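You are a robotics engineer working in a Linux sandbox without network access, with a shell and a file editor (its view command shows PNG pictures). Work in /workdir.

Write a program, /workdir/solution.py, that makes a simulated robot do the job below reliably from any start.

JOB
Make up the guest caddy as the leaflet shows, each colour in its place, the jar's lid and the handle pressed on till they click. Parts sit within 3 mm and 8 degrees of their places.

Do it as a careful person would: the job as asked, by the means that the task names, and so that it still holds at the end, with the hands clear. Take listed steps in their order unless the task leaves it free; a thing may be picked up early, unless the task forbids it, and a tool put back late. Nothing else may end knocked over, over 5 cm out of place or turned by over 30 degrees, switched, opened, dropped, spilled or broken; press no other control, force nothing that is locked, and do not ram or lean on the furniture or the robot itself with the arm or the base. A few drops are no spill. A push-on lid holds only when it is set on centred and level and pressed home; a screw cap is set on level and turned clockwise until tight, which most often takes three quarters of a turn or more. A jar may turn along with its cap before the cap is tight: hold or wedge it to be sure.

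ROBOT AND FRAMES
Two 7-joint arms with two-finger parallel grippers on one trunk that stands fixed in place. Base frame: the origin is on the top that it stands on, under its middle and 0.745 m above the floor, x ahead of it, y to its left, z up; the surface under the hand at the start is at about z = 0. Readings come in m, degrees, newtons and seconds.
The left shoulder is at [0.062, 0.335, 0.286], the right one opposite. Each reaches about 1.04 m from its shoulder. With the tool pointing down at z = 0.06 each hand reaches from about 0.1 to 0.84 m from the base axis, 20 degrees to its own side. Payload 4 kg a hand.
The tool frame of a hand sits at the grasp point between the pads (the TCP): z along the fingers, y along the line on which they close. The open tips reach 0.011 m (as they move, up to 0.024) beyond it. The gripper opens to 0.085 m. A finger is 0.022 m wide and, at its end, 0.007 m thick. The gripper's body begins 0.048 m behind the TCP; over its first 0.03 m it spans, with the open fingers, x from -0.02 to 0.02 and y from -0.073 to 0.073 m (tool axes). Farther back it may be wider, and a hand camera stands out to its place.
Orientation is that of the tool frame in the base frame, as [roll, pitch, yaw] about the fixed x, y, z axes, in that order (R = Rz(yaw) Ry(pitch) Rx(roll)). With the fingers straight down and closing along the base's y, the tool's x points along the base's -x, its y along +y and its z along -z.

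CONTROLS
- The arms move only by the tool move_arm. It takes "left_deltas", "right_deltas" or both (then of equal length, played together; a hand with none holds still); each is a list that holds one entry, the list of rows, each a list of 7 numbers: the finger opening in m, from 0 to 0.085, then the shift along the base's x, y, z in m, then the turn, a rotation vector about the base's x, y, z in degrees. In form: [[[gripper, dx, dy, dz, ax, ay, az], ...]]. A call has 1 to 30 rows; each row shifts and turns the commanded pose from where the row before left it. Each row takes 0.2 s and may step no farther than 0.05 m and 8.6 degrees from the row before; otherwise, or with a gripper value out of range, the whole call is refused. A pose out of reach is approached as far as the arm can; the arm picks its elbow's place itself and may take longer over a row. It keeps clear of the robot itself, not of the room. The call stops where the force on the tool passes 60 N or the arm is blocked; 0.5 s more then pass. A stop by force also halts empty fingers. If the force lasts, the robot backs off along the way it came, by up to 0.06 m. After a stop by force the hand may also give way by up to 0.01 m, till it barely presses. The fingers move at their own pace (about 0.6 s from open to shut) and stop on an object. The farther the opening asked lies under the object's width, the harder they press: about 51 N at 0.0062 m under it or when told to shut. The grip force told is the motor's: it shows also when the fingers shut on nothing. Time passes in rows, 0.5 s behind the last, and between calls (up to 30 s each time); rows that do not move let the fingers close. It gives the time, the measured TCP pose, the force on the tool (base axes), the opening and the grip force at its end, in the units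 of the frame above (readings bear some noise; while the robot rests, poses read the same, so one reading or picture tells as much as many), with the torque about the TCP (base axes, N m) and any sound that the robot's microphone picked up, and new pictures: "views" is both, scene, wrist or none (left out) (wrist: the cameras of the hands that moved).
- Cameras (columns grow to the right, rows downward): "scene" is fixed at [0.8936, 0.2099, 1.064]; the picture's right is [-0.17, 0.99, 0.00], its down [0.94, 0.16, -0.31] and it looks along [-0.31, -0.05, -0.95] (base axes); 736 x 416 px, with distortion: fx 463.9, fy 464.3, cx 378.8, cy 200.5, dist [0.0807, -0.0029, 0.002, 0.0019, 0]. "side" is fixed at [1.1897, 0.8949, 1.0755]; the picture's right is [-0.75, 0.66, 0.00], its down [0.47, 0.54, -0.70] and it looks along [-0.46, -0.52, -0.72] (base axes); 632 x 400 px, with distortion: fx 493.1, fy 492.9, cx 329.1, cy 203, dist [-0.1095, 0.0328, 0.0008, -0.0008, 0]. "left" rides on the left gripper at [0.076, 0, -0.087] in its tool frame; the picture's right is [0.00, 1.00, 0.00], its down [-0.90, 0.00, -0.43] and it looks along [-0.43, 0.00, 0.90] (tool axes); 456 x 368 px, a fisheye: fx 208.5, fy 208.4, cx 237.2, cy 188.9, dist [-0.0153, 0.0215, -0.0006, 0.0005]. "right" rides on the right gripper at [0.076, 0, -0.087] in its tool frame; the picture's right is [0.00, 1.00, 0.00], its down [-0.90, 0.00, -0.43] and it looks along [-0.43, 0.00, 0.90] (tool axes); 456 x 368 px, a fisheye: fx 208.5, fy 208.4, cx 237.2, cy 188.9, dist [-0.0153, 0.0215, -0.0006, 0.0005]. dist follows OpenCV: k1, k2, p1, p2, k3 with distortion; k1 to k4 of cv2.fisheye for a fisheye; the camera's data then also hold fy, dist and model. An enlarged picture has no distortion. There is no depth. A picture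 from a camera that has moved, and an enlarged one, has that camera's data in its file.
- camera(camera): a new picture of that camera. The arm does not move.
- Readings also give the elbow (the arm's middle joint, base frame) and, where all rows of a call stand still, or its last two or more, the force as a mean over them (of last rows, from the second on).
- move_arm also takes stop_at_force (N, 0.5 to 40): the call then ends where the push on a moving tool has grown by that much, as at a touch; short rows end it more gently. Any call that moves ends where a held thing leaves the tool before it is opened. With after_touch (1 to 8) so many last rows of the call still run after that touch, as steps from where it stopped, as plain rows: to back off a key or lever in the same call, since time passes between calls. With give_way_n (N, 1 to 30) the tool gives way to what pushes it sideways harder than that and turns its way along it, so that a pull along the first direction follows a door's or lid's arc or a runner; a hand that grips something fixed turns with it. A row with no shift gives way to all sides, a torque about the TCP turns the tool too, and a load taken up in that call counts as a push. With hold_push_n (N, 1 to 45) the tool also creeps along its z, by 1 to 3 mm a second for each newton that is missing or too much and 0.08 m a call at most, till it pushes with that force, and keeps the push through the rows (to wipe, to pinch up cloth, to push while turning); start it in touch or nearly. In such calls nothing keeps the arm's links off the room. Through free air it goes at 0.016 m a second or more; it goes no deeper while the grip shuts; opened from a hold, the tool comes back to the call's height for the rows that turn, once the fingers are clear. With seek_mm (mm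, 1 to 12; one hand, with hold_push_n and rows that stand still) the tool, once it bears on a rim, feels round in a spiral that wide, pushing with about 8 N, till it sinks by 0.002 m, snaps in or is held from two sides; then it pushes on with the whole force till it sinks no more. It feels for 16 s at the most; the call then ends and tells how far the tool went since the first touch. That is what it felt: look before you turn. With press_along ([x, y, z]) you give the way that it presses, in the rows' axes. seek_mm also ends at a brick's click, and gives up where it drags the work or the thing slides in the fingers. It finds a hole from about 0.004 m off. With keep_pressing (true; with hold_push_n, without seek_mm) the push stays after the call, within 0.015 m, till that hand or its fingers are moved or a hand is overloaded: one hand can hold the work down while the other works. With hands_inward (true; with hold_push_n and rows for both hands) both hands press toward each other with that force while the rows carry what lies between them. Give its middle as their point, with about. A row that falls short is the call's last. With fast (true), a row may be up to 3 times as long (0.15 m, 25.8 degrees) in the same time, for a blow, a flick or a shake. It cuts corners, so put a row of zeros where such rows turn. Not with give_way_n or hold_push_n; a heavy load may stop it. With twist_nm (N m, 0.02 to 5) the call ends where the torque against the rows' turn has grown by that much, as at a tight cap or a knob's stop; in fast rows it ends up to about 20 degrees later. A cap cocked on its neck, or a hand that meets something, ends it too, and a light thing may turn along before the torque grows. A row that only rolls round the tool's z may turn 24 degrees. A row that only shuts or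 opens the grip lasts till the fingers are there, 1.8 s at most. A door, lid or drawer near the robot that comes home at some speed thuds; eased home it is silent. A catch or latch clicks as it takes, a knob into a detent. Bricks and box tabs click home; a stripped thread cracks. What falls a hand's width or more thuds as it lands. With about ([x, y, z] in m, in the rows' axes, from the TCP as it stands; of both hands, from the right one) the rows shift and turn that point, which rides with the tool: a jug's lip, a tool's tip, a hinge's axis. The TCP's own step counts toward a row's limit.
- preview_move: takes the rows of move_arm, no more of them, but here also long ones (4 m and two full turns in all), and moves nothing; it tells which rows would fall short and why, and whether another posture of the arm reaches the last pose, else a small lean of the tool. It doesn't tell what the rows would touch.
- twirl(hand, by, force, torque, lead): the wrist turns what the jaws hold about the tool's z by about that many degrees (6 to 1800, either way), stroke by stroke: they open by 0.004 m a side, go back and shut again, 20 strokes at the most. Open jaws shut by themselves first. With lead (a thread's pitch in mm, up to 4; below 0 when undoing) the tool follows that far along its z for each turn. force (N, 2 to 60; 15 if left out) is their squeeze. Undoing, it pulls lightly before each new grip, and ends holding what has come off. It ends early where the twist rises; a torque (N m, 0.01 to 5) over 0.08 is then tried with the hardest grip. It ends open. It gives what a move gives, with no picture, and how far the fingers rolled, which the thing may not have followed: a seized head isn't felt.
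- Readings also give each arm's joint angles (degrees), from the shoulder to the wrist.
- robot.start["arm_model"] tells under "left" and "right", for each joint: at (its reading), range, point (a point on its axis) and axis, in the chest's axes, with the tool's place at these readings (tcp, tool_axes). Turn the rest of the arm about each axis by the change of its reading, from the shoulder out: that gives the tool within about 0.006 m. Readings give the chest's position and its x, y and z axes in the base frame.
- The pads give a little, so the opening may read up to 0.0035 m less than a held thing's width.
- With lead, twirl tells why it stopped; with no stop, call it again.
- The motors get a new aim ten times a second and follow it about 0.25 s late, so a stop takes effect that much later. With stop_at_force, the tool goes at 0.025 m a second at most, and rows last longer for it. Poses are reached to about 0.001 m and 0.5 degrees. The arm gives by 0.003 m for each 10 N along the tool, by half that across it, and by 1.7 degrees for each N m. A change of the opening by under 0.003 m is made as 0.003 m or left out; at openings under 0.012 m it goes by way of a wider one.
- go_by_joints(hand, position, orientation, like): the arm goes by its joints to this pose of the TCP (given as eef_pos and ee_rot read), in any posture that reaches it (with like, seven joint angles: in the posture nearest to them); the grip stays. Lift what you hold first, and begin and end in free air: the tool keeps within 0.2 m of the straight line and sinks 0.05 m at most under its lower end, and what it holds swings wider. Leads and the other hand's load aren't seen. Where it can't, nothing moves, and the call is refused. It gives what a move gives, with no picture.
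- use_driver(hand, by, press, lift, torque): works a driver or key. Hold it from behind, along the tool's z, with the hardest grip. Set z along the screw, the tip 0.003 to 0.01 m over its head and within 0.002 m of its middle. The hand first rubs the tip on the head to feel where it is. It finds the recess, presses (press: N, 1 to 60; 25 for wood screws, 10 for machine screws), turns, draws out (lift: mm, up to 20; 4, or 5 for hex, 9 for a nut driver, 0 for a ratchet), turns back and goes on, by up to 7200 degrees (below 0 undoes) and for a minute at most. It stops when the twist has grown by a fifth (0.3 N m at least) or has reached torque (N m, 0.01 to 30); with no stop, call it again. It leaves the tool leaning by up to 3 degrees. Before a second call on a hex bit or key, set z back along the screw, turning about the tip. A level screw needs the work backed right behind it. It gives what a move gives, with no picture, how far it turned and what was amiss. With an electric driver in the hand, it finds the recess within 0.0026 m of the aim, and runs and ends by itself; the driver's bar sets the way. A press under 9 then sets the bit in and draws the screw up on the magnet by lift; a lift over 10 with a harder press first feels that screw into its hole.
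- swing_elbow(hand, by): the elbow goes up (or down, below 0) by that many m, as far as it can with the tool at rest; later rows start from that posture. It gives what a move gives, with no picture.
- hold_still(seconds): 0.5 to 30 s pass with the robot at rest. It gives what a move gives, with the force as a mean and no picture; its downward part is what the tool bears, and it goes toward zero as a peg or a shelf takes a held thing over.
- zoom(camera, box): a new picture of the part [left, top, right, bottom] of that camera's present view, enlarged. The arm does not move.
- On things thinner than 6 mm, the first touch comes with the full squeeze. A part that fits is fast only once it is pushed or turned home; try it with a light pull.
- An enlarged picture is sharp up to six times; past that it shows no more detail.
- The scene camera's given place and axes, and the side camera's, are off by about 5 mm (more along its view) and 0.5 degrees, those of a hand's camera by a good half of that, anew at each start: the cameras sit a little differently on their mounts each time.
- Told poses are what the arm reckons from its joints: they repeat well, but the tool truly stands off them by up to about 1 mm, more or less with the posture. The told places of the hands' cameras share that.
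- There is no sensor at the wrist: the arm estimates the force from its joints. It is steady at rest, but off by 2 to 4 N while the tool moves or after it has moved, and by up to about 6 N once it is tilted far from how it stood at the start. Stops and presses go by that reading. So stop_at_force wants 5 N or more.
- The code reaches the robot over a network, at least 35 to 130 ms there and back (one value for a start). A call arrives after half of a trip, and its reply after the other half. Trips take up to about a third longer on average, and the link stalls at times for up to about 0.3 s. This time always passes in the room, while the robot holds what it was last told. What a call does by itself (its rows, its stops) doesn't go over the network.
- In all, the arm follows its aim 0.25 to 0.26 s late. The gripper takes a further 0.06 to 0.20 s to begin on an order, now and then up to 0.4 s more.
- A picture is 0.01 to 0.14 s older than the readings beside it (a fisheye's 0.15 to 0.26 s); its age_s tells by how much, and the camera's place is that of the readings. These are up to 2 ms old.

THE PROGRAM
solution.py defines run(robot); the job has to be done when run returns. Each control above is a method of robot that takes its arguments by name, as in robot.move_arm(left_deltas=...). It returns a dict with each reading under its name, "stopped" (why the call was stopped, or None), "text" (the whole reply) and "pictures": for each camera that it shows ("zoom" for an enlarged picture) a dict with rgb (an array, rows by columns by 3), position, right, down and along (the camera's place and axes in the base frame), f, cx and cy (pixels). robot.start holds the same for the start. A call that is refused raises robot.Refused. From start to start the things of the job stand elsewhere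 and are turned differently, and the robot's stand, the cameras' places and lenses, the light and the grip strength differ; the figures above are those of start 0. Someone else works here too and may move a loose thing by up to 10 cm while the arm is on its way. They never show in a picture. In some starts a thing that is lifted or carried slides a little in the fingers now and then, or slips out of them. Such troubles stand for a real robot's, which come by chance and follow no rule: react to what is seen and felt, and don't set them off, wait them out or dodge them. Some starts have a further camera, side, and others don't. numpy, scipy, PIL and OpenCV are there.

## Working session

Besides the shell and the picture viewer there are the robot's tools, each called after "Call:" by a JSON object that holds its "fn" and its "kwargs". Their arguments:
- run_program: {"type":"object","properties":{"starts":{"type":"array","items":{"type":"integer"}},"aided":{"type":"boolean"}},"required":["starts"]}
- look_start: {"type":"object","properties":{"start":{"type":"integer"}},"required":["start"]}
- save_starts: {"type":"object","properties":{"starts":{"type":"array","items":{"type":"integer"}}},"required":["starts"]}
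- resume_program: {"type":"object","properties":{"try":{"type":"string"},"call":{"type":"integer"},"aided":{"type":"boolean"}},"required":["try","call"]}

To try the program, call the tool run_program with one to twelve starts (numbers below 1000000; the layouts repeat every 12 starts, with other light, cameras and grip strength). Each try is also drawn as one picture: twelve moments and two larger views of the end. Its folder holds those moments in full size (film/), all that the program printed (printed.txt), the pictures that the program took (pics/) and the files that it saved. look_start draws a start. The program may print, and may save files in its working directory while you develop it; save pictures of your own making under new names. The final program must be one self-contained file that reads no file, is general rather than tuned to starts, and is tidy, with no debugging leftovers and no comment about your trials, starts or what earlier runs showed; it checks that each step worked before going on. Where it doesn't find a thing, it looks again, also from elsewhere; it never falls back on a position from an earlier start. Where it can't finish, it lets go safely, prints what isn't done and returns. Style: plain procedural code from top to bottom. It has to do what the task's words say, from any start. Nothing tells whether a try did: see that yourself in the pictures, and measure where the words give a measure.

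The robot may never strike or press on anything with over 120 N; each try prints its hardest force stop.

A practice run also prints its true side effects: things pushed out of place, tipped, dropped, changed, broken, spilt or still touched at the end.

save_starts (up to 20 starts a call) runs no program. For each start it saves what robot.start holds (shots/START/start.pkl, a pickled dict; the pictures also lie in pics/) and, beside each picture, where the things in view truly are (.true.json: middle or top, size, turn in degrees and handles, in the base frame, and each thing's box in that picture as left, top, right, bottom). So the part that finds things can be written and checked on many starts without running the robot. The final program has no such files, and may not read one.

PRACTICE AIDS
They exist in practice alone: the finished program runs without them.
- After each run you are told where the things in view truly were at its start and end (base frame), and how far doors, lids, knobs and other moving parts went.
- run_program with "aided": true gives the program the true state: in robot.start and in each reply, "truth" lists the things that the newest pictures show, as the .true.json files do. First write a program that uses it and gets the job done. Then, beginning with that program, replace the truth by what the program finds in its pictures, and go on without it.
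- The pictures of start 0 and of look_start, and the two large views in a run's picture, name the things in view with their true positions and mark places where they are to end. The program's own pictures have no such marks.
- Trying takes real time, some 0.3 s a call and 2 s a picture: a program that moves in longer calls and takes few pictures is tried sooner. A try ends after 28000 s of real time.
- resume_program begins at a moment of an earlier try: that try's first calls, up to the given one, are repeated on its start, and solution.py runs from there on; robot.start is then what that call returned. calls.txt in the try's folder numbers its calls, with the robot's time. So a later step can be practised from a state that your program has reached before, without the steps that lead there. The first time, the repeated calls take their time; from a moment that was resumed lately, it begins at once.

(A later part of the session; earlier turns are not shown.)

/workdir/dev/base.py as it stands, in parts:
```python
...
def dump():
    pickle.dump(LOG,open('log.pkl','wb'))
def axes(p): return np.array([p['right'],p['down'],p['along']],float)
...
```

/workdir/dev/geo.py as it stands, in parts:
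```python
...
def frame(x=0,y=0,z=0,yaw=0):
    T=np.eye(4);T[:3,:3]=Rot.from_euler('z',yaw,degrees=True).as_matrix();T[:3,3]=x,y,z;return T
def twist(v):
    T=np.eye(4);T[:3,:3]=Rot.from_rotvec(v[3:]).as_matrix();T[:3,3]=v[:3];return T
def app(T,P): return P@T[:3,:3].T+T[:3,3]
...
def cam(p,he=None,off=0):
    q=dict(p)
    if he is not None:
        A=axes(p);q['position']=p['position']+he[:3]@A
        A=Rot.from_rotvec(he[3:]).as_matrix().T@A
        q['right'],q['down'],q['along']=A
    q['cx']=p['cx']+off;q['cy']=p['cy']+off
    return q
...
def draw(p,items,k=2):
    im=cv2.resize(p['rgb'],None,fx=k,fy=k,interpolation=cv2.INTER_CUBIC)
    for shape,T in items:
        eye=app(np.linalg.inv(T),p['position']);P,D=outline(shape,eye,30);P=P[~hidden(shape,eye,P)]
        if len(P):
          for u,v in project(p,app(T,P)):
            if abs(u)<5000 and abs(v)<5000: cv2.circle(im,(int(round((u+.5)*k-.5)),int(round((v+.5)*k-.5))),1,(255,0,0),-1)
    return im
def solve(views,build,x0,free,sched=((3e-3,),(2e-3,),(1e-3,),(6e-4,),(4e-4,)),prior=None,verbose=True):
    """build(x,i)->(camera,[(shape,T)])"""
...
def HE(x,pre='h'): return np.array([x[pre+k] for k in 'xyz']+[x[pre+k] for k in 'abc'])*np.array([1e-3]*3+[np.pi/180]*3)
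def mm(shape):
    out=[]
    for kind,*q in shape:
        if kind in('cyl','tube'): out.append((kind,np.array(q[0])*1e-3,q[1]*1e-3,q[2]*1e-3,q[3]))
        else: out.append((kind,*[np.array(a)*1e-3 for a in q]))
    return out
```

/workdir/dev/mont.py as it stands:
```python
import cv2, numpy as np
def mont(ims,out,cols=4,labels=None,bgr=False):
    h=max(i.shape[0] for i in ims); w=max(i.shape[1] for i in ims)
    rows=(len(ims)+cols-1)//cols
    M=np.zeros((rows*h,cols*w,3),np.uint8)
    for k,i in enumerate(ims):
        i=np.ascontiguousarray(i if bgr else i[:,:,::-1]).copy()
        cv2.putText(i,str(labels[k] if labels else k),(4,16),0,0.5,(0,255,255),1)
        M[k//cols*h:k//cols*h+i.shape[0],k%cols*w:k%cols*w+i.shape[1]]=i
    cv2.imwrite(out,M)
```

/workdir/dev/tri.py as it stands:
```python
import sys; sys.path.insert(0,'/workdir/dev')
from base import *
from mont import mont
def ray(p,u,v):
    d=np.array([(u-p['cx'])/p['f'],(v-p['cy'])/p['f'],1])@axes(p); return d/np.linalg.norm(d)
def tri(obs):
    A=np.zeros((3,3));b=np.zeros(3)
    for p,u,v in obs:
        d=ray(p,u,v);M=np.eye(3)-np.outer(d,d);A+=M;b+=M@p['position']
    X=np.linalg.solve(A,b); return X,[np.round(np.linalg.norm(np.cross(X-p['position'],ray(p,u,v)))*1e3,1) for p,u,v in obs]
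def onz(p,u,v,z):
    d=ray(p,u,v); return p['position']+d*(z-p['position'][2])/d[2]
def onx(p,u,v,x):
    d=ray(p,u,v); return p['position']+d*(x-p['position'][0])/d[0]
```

View /workdir/dev/a.png

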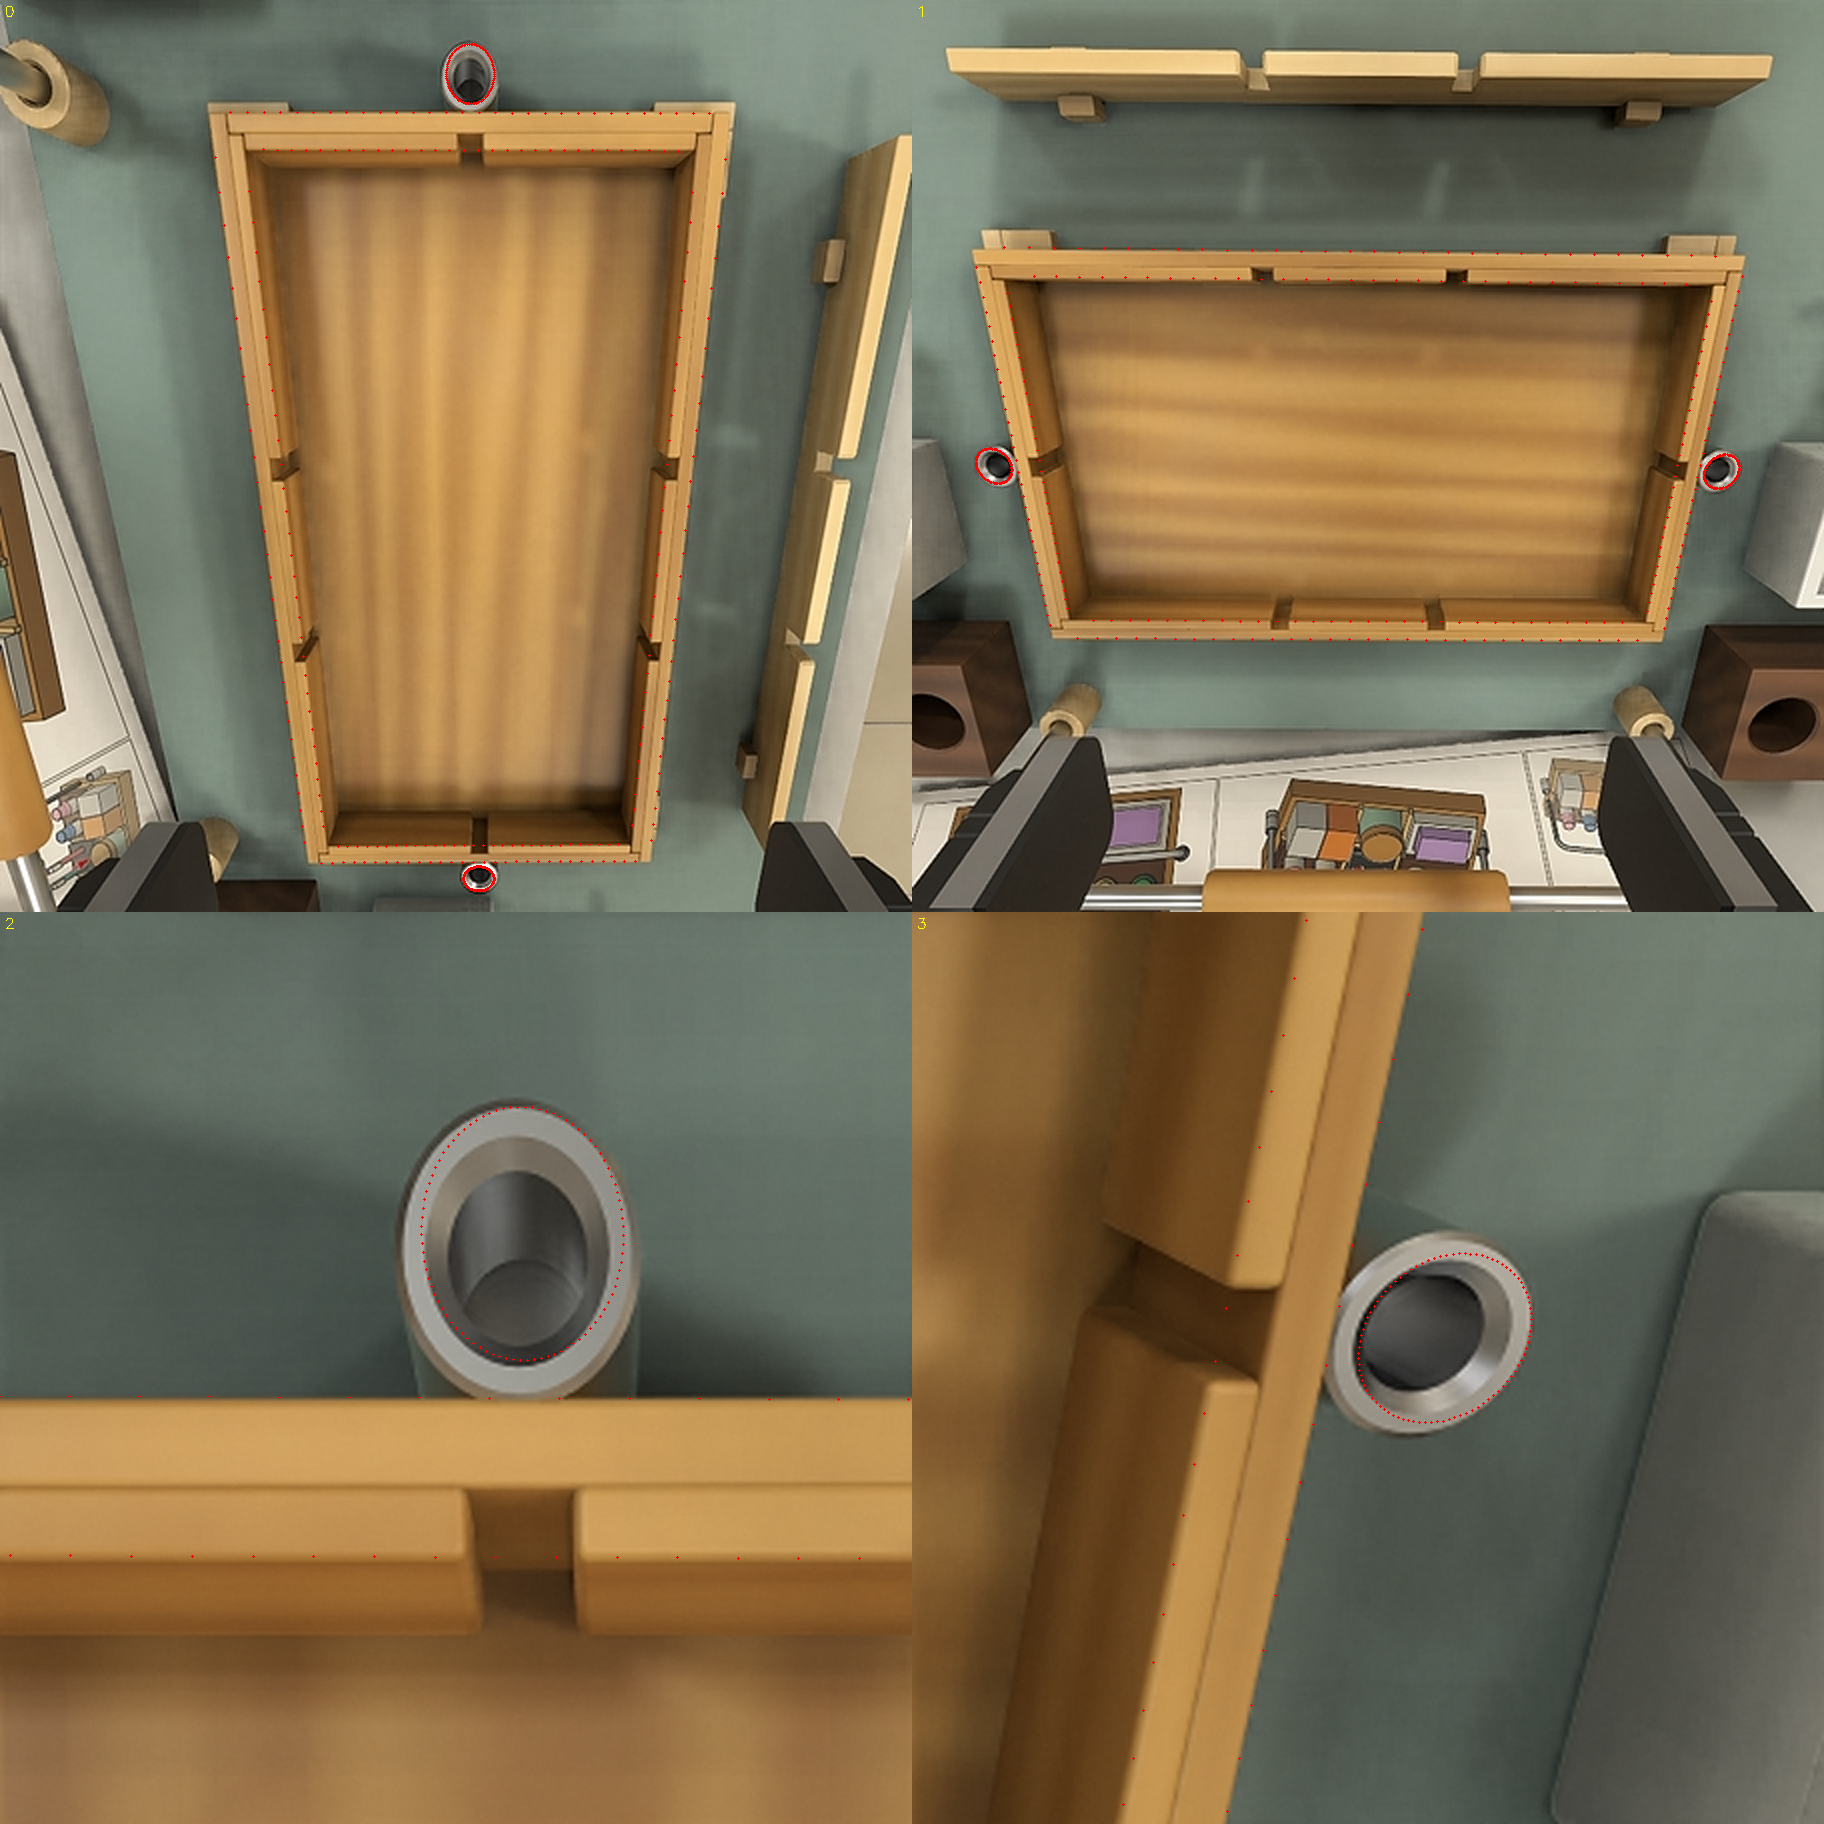

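```bash
cd /workdir/dev; cat > m1.py <<'E'
from geo import *
L=pickle.load(open('/workdir/runs/005_start10/log.pkl','rb'))
def tray(x):
    a,b,h=x['A'],x['B'],x['H'];ia,ib=x['IA'],x['IB'];s=[];w=x['W'];sy=x['S']
    for g in(-1,1):
        s+=[('line',(g*a,-b,h),(g*a,b,h)),('line',(-a,g*b,h),(a,g*b,h)),('line',(g*ia,-ib,h),(g*ia,ib,h)),('line',(-ia,g*ib,h),(ia,g*ib,h))]
        s+=[('line',(g*(ia-.3),-ib,x['F']),(g*(ia-.3),ib,x['F'])),('line',(-ia,g*(ib-.3),x['F']),(ia,g*(ib-.3),x['F']))]
        s+=[('mass',(g*(a+ia)/2,0,h/2),((a-ia)/2,b,h/2)),('mass',(0,g*(b+ib)/2,h/2),(a,(b-ib)/2,h/2))]
        s+=[('ring',(0,g*x['SY'],x['SZ']),x['SR']),('ring',(0,g*x['SY'],x['SZ']),x['SR2']),('ring',(0,g*x['SY'],x['SZ']-x['SD']),x['SR3'])]
        for k in(-1,1):
            s+=[('line',(k*w,g*ib,h),(k*w,g*(ib+4),h))]
            for j in(-1,1): s+=[('line',(g*ia,j*sy+k*w,h),(g*(ia+4),j*sy+k*w,h))]
    return mm(s)
def long(x):
    a=x['LL'];n=x['NW'];sy=x['S'];s=[('box',(0,0,20.5),(3,a,8.5))][:0]
    for y0,y1 in[(-a,-sy-n),(-sy+n,sy-n),(sy+n,a)]: s+=[('box',(0,(y0+y1)/2,29),(2.9,(y1-y0)/2,16.9))]
    return mm(s)
x=dict(A=74,B=131,H=42,IA=64.5,IB=121.5,F=16,W=3.7,S=33,SY=138.5,SZ=42,SR=7.4,SR2=6.1,SR3=4.6,SD=1.5,LL=124.4,NW=3.7,lx=668,ly=210,lw=0,tx=545,ty=210,tw=0,hx=-2.5,hy=-.5,hz=2,ha=0.2,hb=1,hc=-0.2,off=-.5)
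V=list(range(10,30))
vk=[f'{j}{k}' for j in range(4) for k in 'xyzabc']
for k in vk: x[k]=0
def build(x,i):
    c=cam(cam(L[i],HE(x),x['off']),HE(x,str((i-10)//5)))
    return c,[(tray(x),frame(x['tx']/1e3,x['ty']/1e3,0,x['tw'])),(long(x),frame(x['lx']/1e3,x['ly']/1e3,0,x['lw']))]
if __name__=='__main__':
    x=solve([10,15,20,25,14,19,24,29],build,x,vk,sched=[(3e-3,),(2e-3,),(1.5e-3,),(1e-3,)],prior={k:20 for k in vk})
    x=solve(V,build,x,vk+'A B IA IB F W S SY SZ SR SR2 SR3 SD NW lx ly lw'.split(),sched=[(7e-4,),(5e-4,),(4e-4,),(3e-4,)])
    pickle.dump(x,open('/workdir/dev/x1.pkl','wb'))
    mont([draw(*build(x,i)) for i in [15,20,17,21]],'/workdir/dev/a.png',2)
    # hand-eye from the four camera poses
    C=[build(x,i)[0] for i in(10,15,20,25)];P=[L[i] for i in(10,15,20,25)]
    def res(v):
        R=[];W=twist(v[6:]*[1e-3,1e-3,1e-3,np.pi/180,np.pi/180,np.pi/180])
        for c,p in zip(C,P):
            q=cam(p,v[:6]*[1e-3,1e-3,1e-3,np.pi/180,np.pi/180,np.pi/180]);o=np.array([.545,.21,.04])
            cp=app(W,c['position']-o)+o;cA=axes(c)@W[:3,:3].T
            R+=list((axes(q)@(o-q['position'])-cA@(o-cp))*1e3)+list(Rot.from_matrix(axes(q)@cA.T).as_rotvec(degrees=True)*3)
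        return np.r_[R,v[8]*1]
    o=least_squares(res,np.zeros(12));print(o.x);print(o.fun[:-1].reshape(4,6))
E
time python3 m1.py
```

```text
{'0x': 1.77, '0y': -0.96, '0z': 0.0, '0a': -0.36, '0b': -0.35, '0c': 0.25, '1x': 1.1, '1y': 0.84, '1z': 1.13, '1a': 0.16, '1b': -0.33, '1c': 0.39, '2x': 2.79, '2y': -0.45, '2z': 0.93, '2a': -0.2, '2b': -0.66, '2c': 0.24, '3x': 3.75, '3y': 1.09, '3z': 1.15, '3a': 0.02, '3b': -0.77, '3c': -0.03} n 5025 med 0.251
{'0x': 2.22, '0y': -1.21, '0z': -0.22, '0a': -0.46, '0b': -0.41, '0c': 0.22, '1x': 1.42, '1y': 0.41, '1z': 0.47, '1a': 0.04, '1b': -0.37, '1c': 0.35, '2x': 2.34, '2y': 0.2, '2z': 0.37, '2a': -0.08, '2b': -0.58, '2c': 0.27, '3x': 4.09, '3y': 0.69, '3z': 0.45, '3a': -0.09, '3b': -0.84, '3c': -0.03, 'A': 73.5, 'B': 130.89, 'IA': 64.85, 'IB': 122.11, 'F': 16.29, 'W': 3.69, 'S': 33.2, 'SY': 138.47, 'SZ': 42.6, 'SR': 7.47, 'SR2': 5.97, 'SR3': 4.58, 'SD': 1.7, 'NW': 3.7, 'lx': 668.39, 'ly': 210.1, 'lw': 0.01} n 6453 med 0.141
[ 0.0702 -0.5212  2.308   0.0531  0.438   0.0008 -0.0464 -0.3463 -0.0006 -0.0523  0.2483 -0.0032]
[[-0.0175  0.1585 -0.0183 -0.2296  0.1922 -0.0484]
 [-0.1404 -0.1893  0.1498  0.4122 -0.0963  0.1392]
 [ 0.1016 -0.0585 -0.0264 -0.5465  0.0716  0.2848]
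 [ 0.0562  0.0892 -0.1051  0.3358 -0.1711 -0.3757]]
real	0m33.684s
user	0m37.495s
sys	0m0.180s
```

View /workdir/dev/a.png

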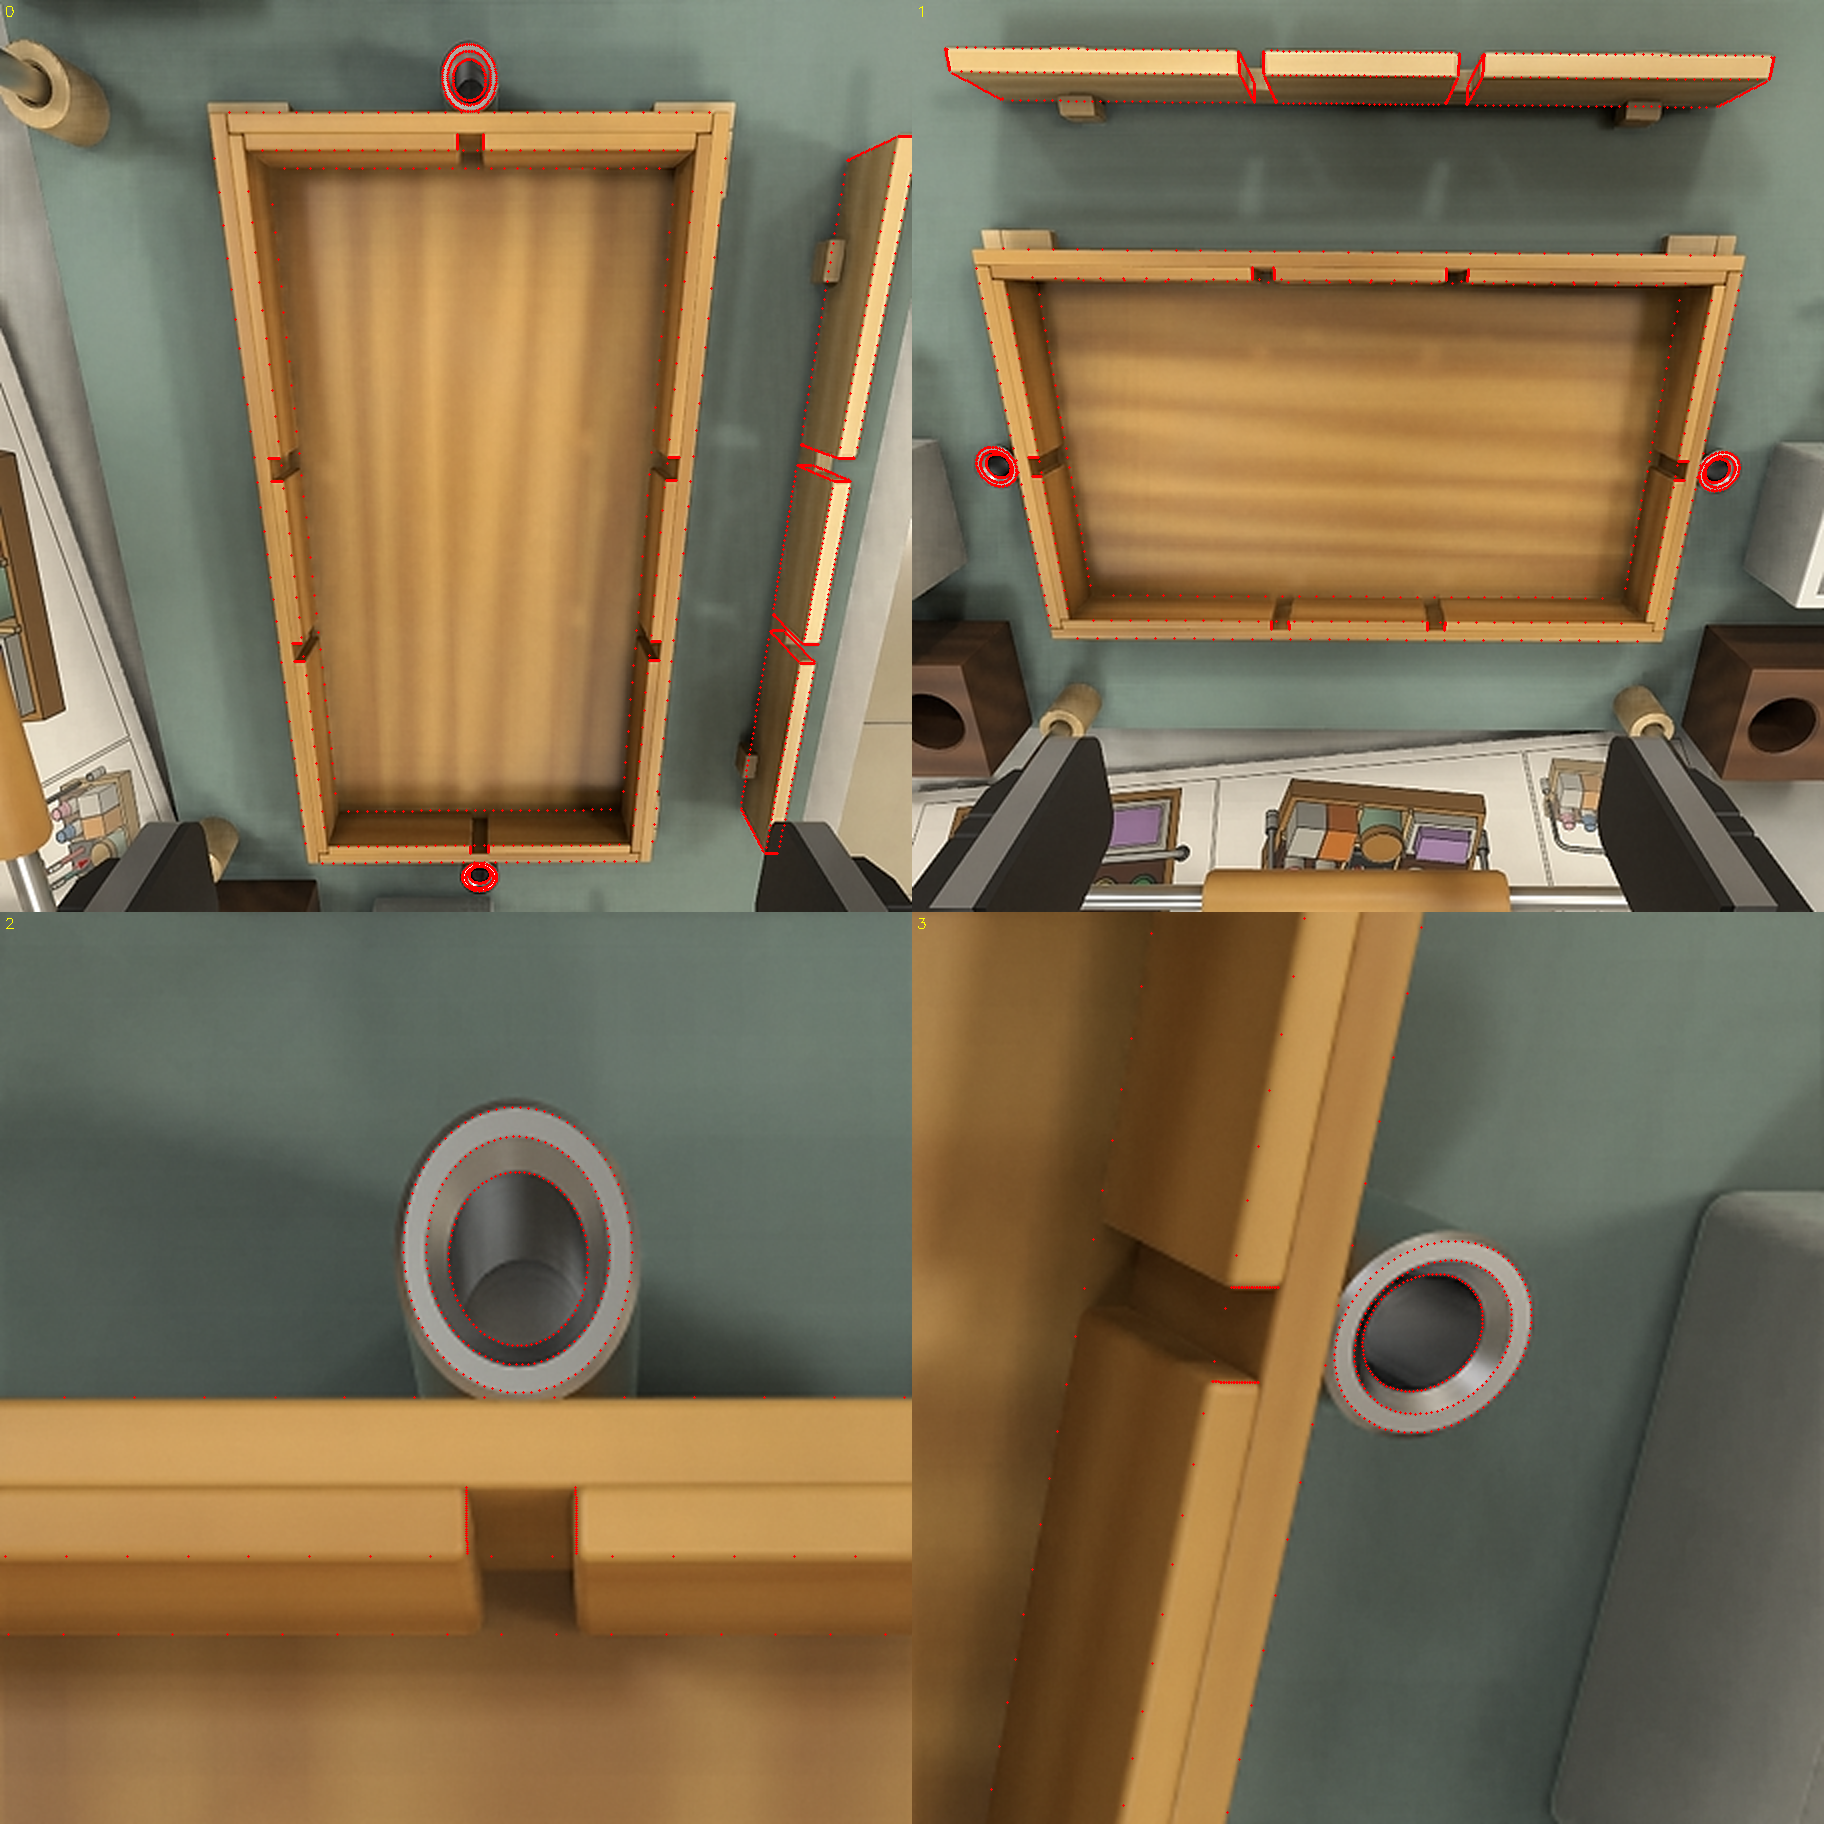

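```bash
cd /workdir/dev; cat > m2.py <<'E'
from geo import *
from tri import tri, onz
L=pickle.load(open('/workdir/runs/005_start10/log.pkl','rb'))
he=np.array([0.07e-3,-0.52e-3,2.31e-3,*np.radians([0.053,0.438,0])])
C=[cam(p,he,-.5) if p['cam']=='left' else cam(p,None,-.5) for p in L]
def go(name,shape,x,V,free,sched=((2.5e-3,),(1.5e-3,),(1e-3,),(6e-4,),(4e-4,),(3e-4,)),show=None,perview=0.4):
    x=dict(x);vk=[f'{i}{k}' for i in V for k in 'xyz']
    for k in vk: x[k]=0
    def build(x,i):
        c=dict(C[i]);c['position']=c['position']+np.array([x[f'{i}{k}'] for k in 'xyz'])*1e-3
        return c,[(mm(shape(x)),frame(x['x']/1e3,x['y']/1e3,0,x.get('w',0)))]
    pr={k:(perview if L[int(k[:-1])]['cam']=='left' else 6) for k in vk}
    x=solve(V,build,x,['x','y']+vk,sched=sched[:3],prior=pr,verbose=False)
    x=solve(V,build,x,['x','y']+free+vk,sched=sched[2:],prior=pr,verbose=False)
    print(name,{k:round(float(x[k]),2) for k in ['x','y']+free})
    return [draw(*build(x,i),k=1) for i in (show or V)]
if __name__=='__main__':
    print([(i,p['tag']) for i,p in enumerate(L)][37:])
    print('jar',tri([(C[39],1156-912,328),(C[47],1086-912,1224-912)]))
    print('lid',tri([(C[40],1548-1368,254),(C[48],1568-1368,1128-912)]))
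    print('stand',tri([(C[37],272,112),(C[45],335,1108-912)]))
    print('brushtop',tri([(C[37],188,411),(C[45],97,1203-912)]),tri([(C[37],187,385),(C[45],140,1200-912)]))
    print('bristle bottom',tri([(C[37],190,294),(C[45],228,1190-912)]))
    mont([p['rgb'] for p in L[49:61]],'a.png',4,[f'{i} '+L[i]['tag'] for i in range(49,61)])
E
python3 m2.py
```

```text
[(37, 'brush'), (38, 'brush2'), (39, 'jar'), (40, 'lid'), (41, 'short'), (42, 'block'), (43, 'carton'), (44, 'bottle'), (45, 'brush'), (46, 'brush2'), (47, 'jar'), (48, 'lid'), (49, 'short'), (50, 'block'), (51, 'carton'), (52, 'bottle'), (53, 'brush'), (54, 'brush2'), (55, 'jar'), (56, 'lid'), (57, 'short'), (58, 'block'), (59, 'carton'), (60, 'bottle'), (61, 'dish'), (62, 'tblock'), (63, 'soap'), (64, 'bottle'), (65, 'short'), (66, 'dish'), (67, 'tblock'), (68, 'soap'), (69, 'bottle'), (70, 'short'), (71, 'dish'), (72, 'tblock'), (73, 'soap'), (74, 'bottle'), (75, 'short')]
jar (array([0.5216, 0.4847, 0.0675]), [np.float64(0.4), np.float64(0.4)])
lid (array([0.674 , 0.4732, 0.0209]), [np.float64(0.2), np.float64(0.2)])
stand (array([0.4246, 0.5542, 0.0402]), [np.float64(0.3), np.float64(0.3)])
brushtop (array([0.4249, 0.5541, 0.1391]), [np.float64(0.0), np.float64(0.0)]) (array([0.4315, 0.554 , 0.1375]), [np.float64(0.1), np.float64(0.1)])
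bristle bottom (array([0.4426, 0.5542, 0.1253]), [np.float64(2.1), np.float64(2.1)])
```

View /workdir/dev/a.png

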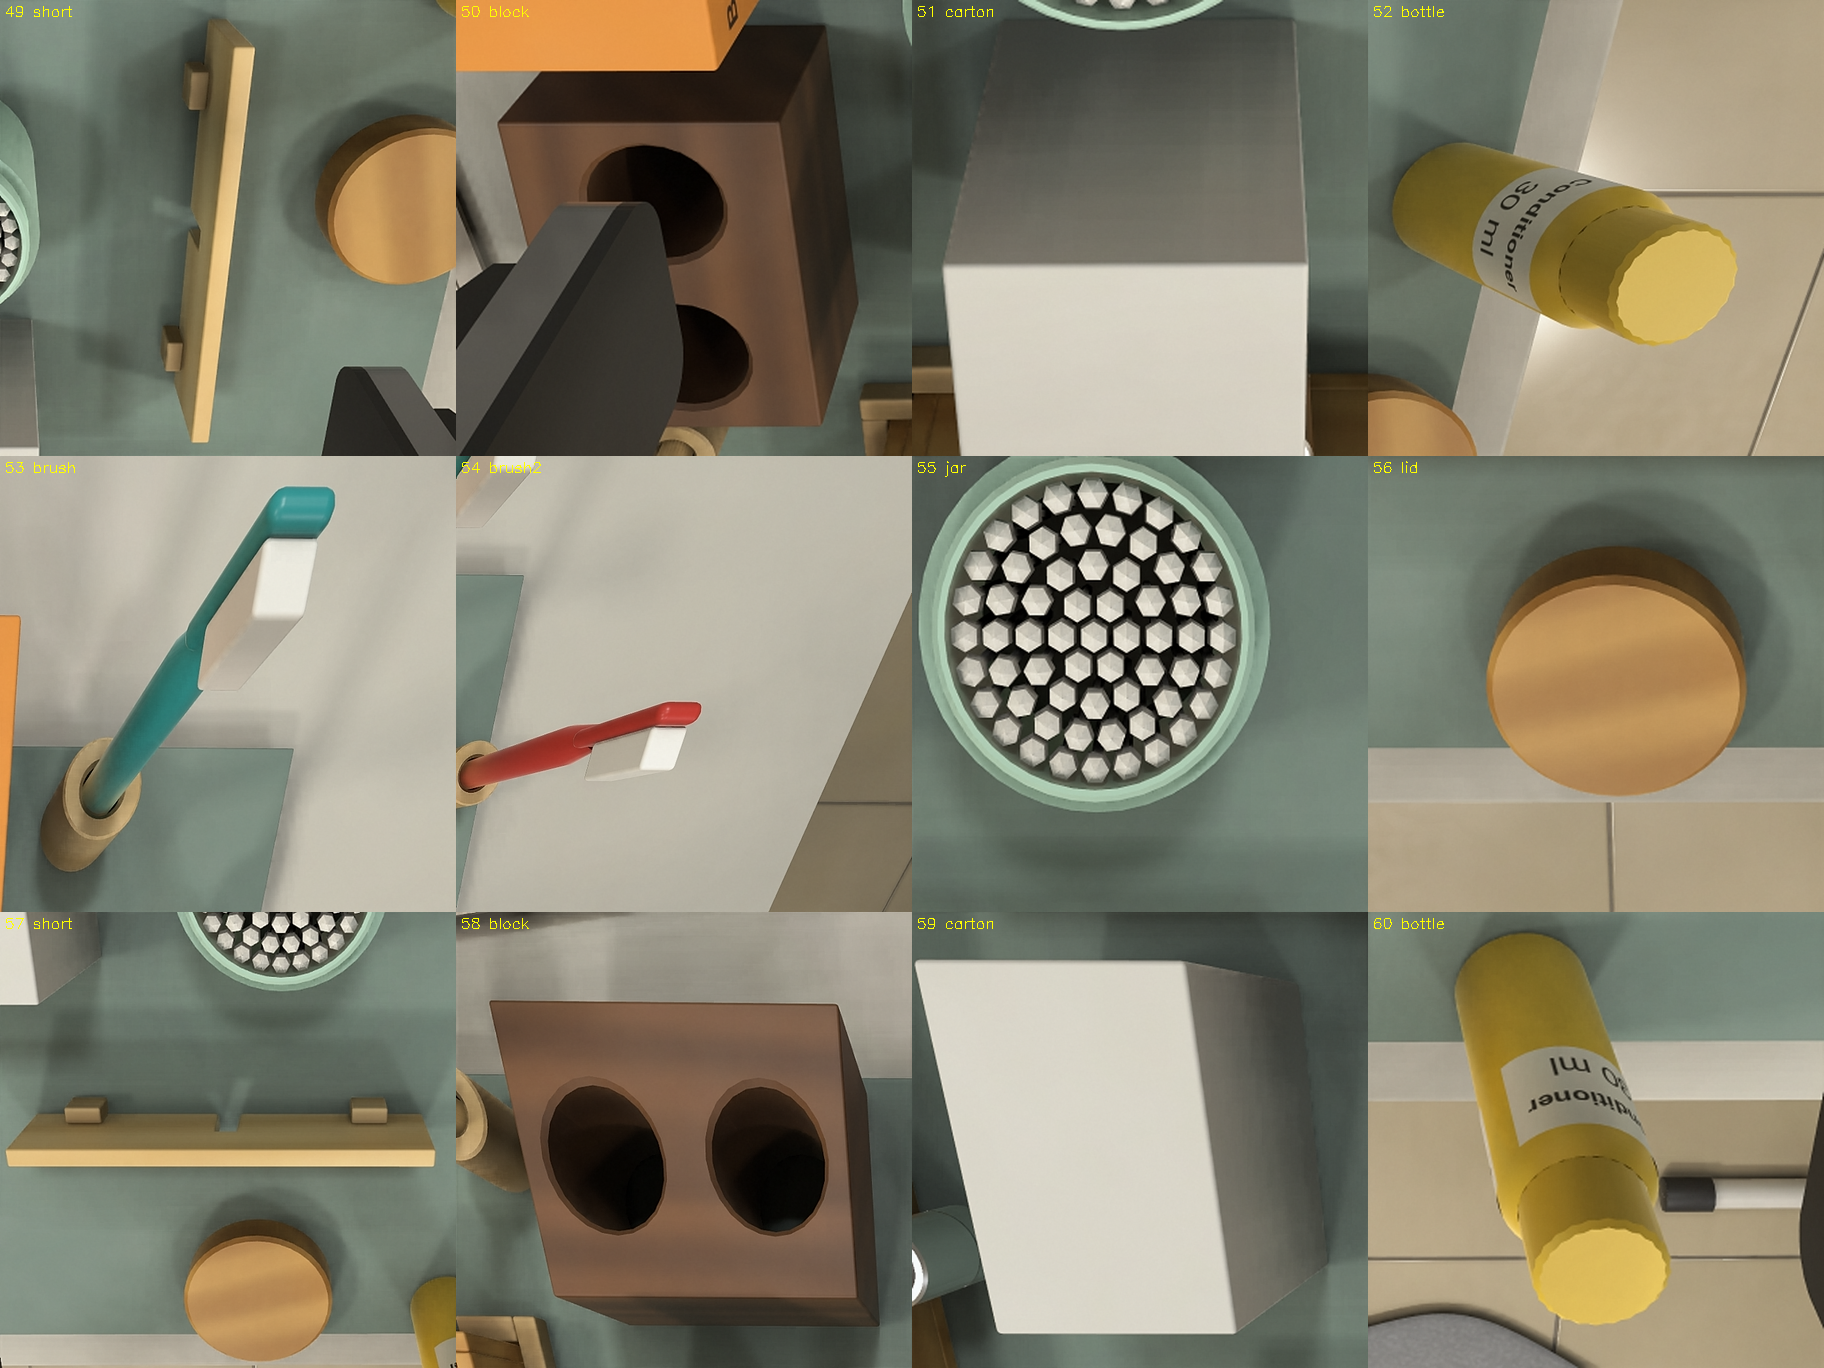

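```bash
cd /workdir/dev; cat > m3.py <<'E'
from m2 import *
ims=[]
jar=lambda x:[('cyl',(0,0,(12+x['H1'])/2),x['R'],(x['H1']-12)/2,2),('ring',(0,0,x['H']),x['R2']),('ring',(0,0,x['H']),x['R3']),('tube',(0,0,x['H']-4),x['R2'],4,2)]
ims+=go('jar',jar,dict(x=521.8,y=485,R=27,H1=62,H=69,R2=24.6,R3=23),[39,47,55],['R','H1','H','R2','R3'])
lid=lambda x:[('cyl',(0,0,(12+x['H1'])/2),x['R'],(x['H1']-12)/2,2),('ring',(0,0,x['H']),x['R2'])]
ims+=go('lid',lid,dict(x=674,y=473,R=27,H1=23,H=24,R2=26),[40,48,56,57],['R','H1','H','R2'],show=[40,48,56])
bot=lambda x:[('cyl',(0,0,(12+x['H1'])/2),x['R'],(x['H1']-12)/2,2),('cyl',(0,0,(x['H']+x['H2'])/2),x['R2'],(x['H']-x['H2'])/2,2)]
ims+=go('bottle',bot,dict(x=681,y=546,R=13.5,H1=77,H=95.5,H2=80,R2=11),[44,52,60],['R','H1','H','R2','H2'])
blk=lambda x:[('box',(0,0,34),(x['A'],x['B'],21.9))]+[('ring',(x['X'],g*x['Y'],x['Z']),x['R']) for g in(-1,1)]
ims+=go('block',blk,dict(x=437,y=415,A=29,B=41,X=0,Y=20,Z=54.5,R=14.5),[42,50,58],['A','B','X','Y','Z','R'],show=[50,58])
tb=lambda x:[('box',(0,0,34),(28.9,28.4,21.9))]+[('ring',(x['X'],g*x['Y'],z),r) for g in(-1,1) for z,r in[(x['Z'],x['R']),(56,x['R2'])]]
ims+=go('tblock',tb,dict(x=437,y=-95,X=0,Y=15,Z=54.5,R=5.8,R2=7),[62,67,72],['X','Y','Z','R','R2'],sched=((4e-3,),(3e-3,),(1.5e-3,),(6e-4,),(4e-4,),(3e-4,)),show=[67,72])
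def dish(x):
    s=[('box',(0,0,34),(28.9,40.9,21.9))];a,b=x['A'],x['B']
    for g in(-1,1): s+=[('line',(g*a,-b,56),(g*a,b,56)),('line',(-a,g*b,56),(a,g*b,56))]
    return s
ims+=go('dish',dish,dict(x=522,y=-5,A=22.5,B=34),[61,66,71],['A','B'],sched=((4e-3,),(3e-3,),(1.5e-3,),(6e-4,),(4e-4,),(3e-4,)),show=[66,71])
br=lambda x:[('tube',(0,0,70),x['R'],30,2),('box',(x['X'],0,x['Z']),(x['A'],x['B'],x['C'])),('box',(x['X2'],0,x['Z2']),(x['A2'],x['B2'],x['C2'])),('ring',(0,0,x['SZ']),x['SR'])]
ims+=go('brush',br,dict(x=425,y=554,R=5,X=0,Z=127,A=2.2,B=5,C=13,X2=6.6,Z2=127.5,A2=4.5,B2=3.8,C2=10,SZ=42,SR=10),[37,45,53],'R X A B X2 Z2 A2 B2 C2 SZ SR'.split())
ims+=go('carton',lambda x:[('box',(0,0,47),(x['A'],x['B'],34.9))],dict(x=522,y=406,A=27.5,B=20),[43,51,59],['A','B'],show=[43])
ims+=go('short',lambda x:[('box',(0,0,29),(x['A'],x['B'],16.9))],dict(x=605,y=465,A=3,B=67.5),[41,49,57],['A','B'],show=[41])
mont(ims,'a.png',4)
E
python3 m3.py
```

```text
jar {'x': 521.75, 'y': 484.57, 'R': 27.38, 'H1': 61.71, 'H': 69.46, 'R2': 24.35, 'R3': 22.34}
lid {'x': 673.05, 'y': 473.37, 'R': 26.95, 'H1': 23.0, 'H': 23.37, 'R2': 26.81}
bottle {'x': 682.7, 'y': 546.69, 'R': 13.71, 'H1': 74.27, 'H': 94.86, 'R2': 11.0, 'H2': 79.29}
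block {'x': 435.86, 'y': 413.99, 'A': 29.0, 'B': 41.0, 'X': 0.0, 'Y': 20.0, 'Z': 54.5, 'R': 14.5}
tblock {'x': 434.28, 'y': -94.04, 'X': 0.65, 'Y': 15.12, 'Z': -291.98, 'R': -278.07, 'R2': 6.2}
dish {'x': 523.71, 'y': -3.44, 'A': 23.06, 'B': 34.07}
brush {'x': 495.11, 'y': 530.19, 'R': 4.73, 'X': 0.45, 'A': 2.26, 'B': 4.25, 'X2': 6.03, 'Z2': 128.26, 'A2': 4.03, 'B2': 3.95, 'C2': 9.63, 'SZ': 45.86, 'SR': 10.59}
carton {'x': 521.56, 'y': 405.68, 'A': 27.5, 'B': 20.0}
short {'x': 605.25, 'y': 464.64, 'A': 2.84, 'B': 67.52}
```

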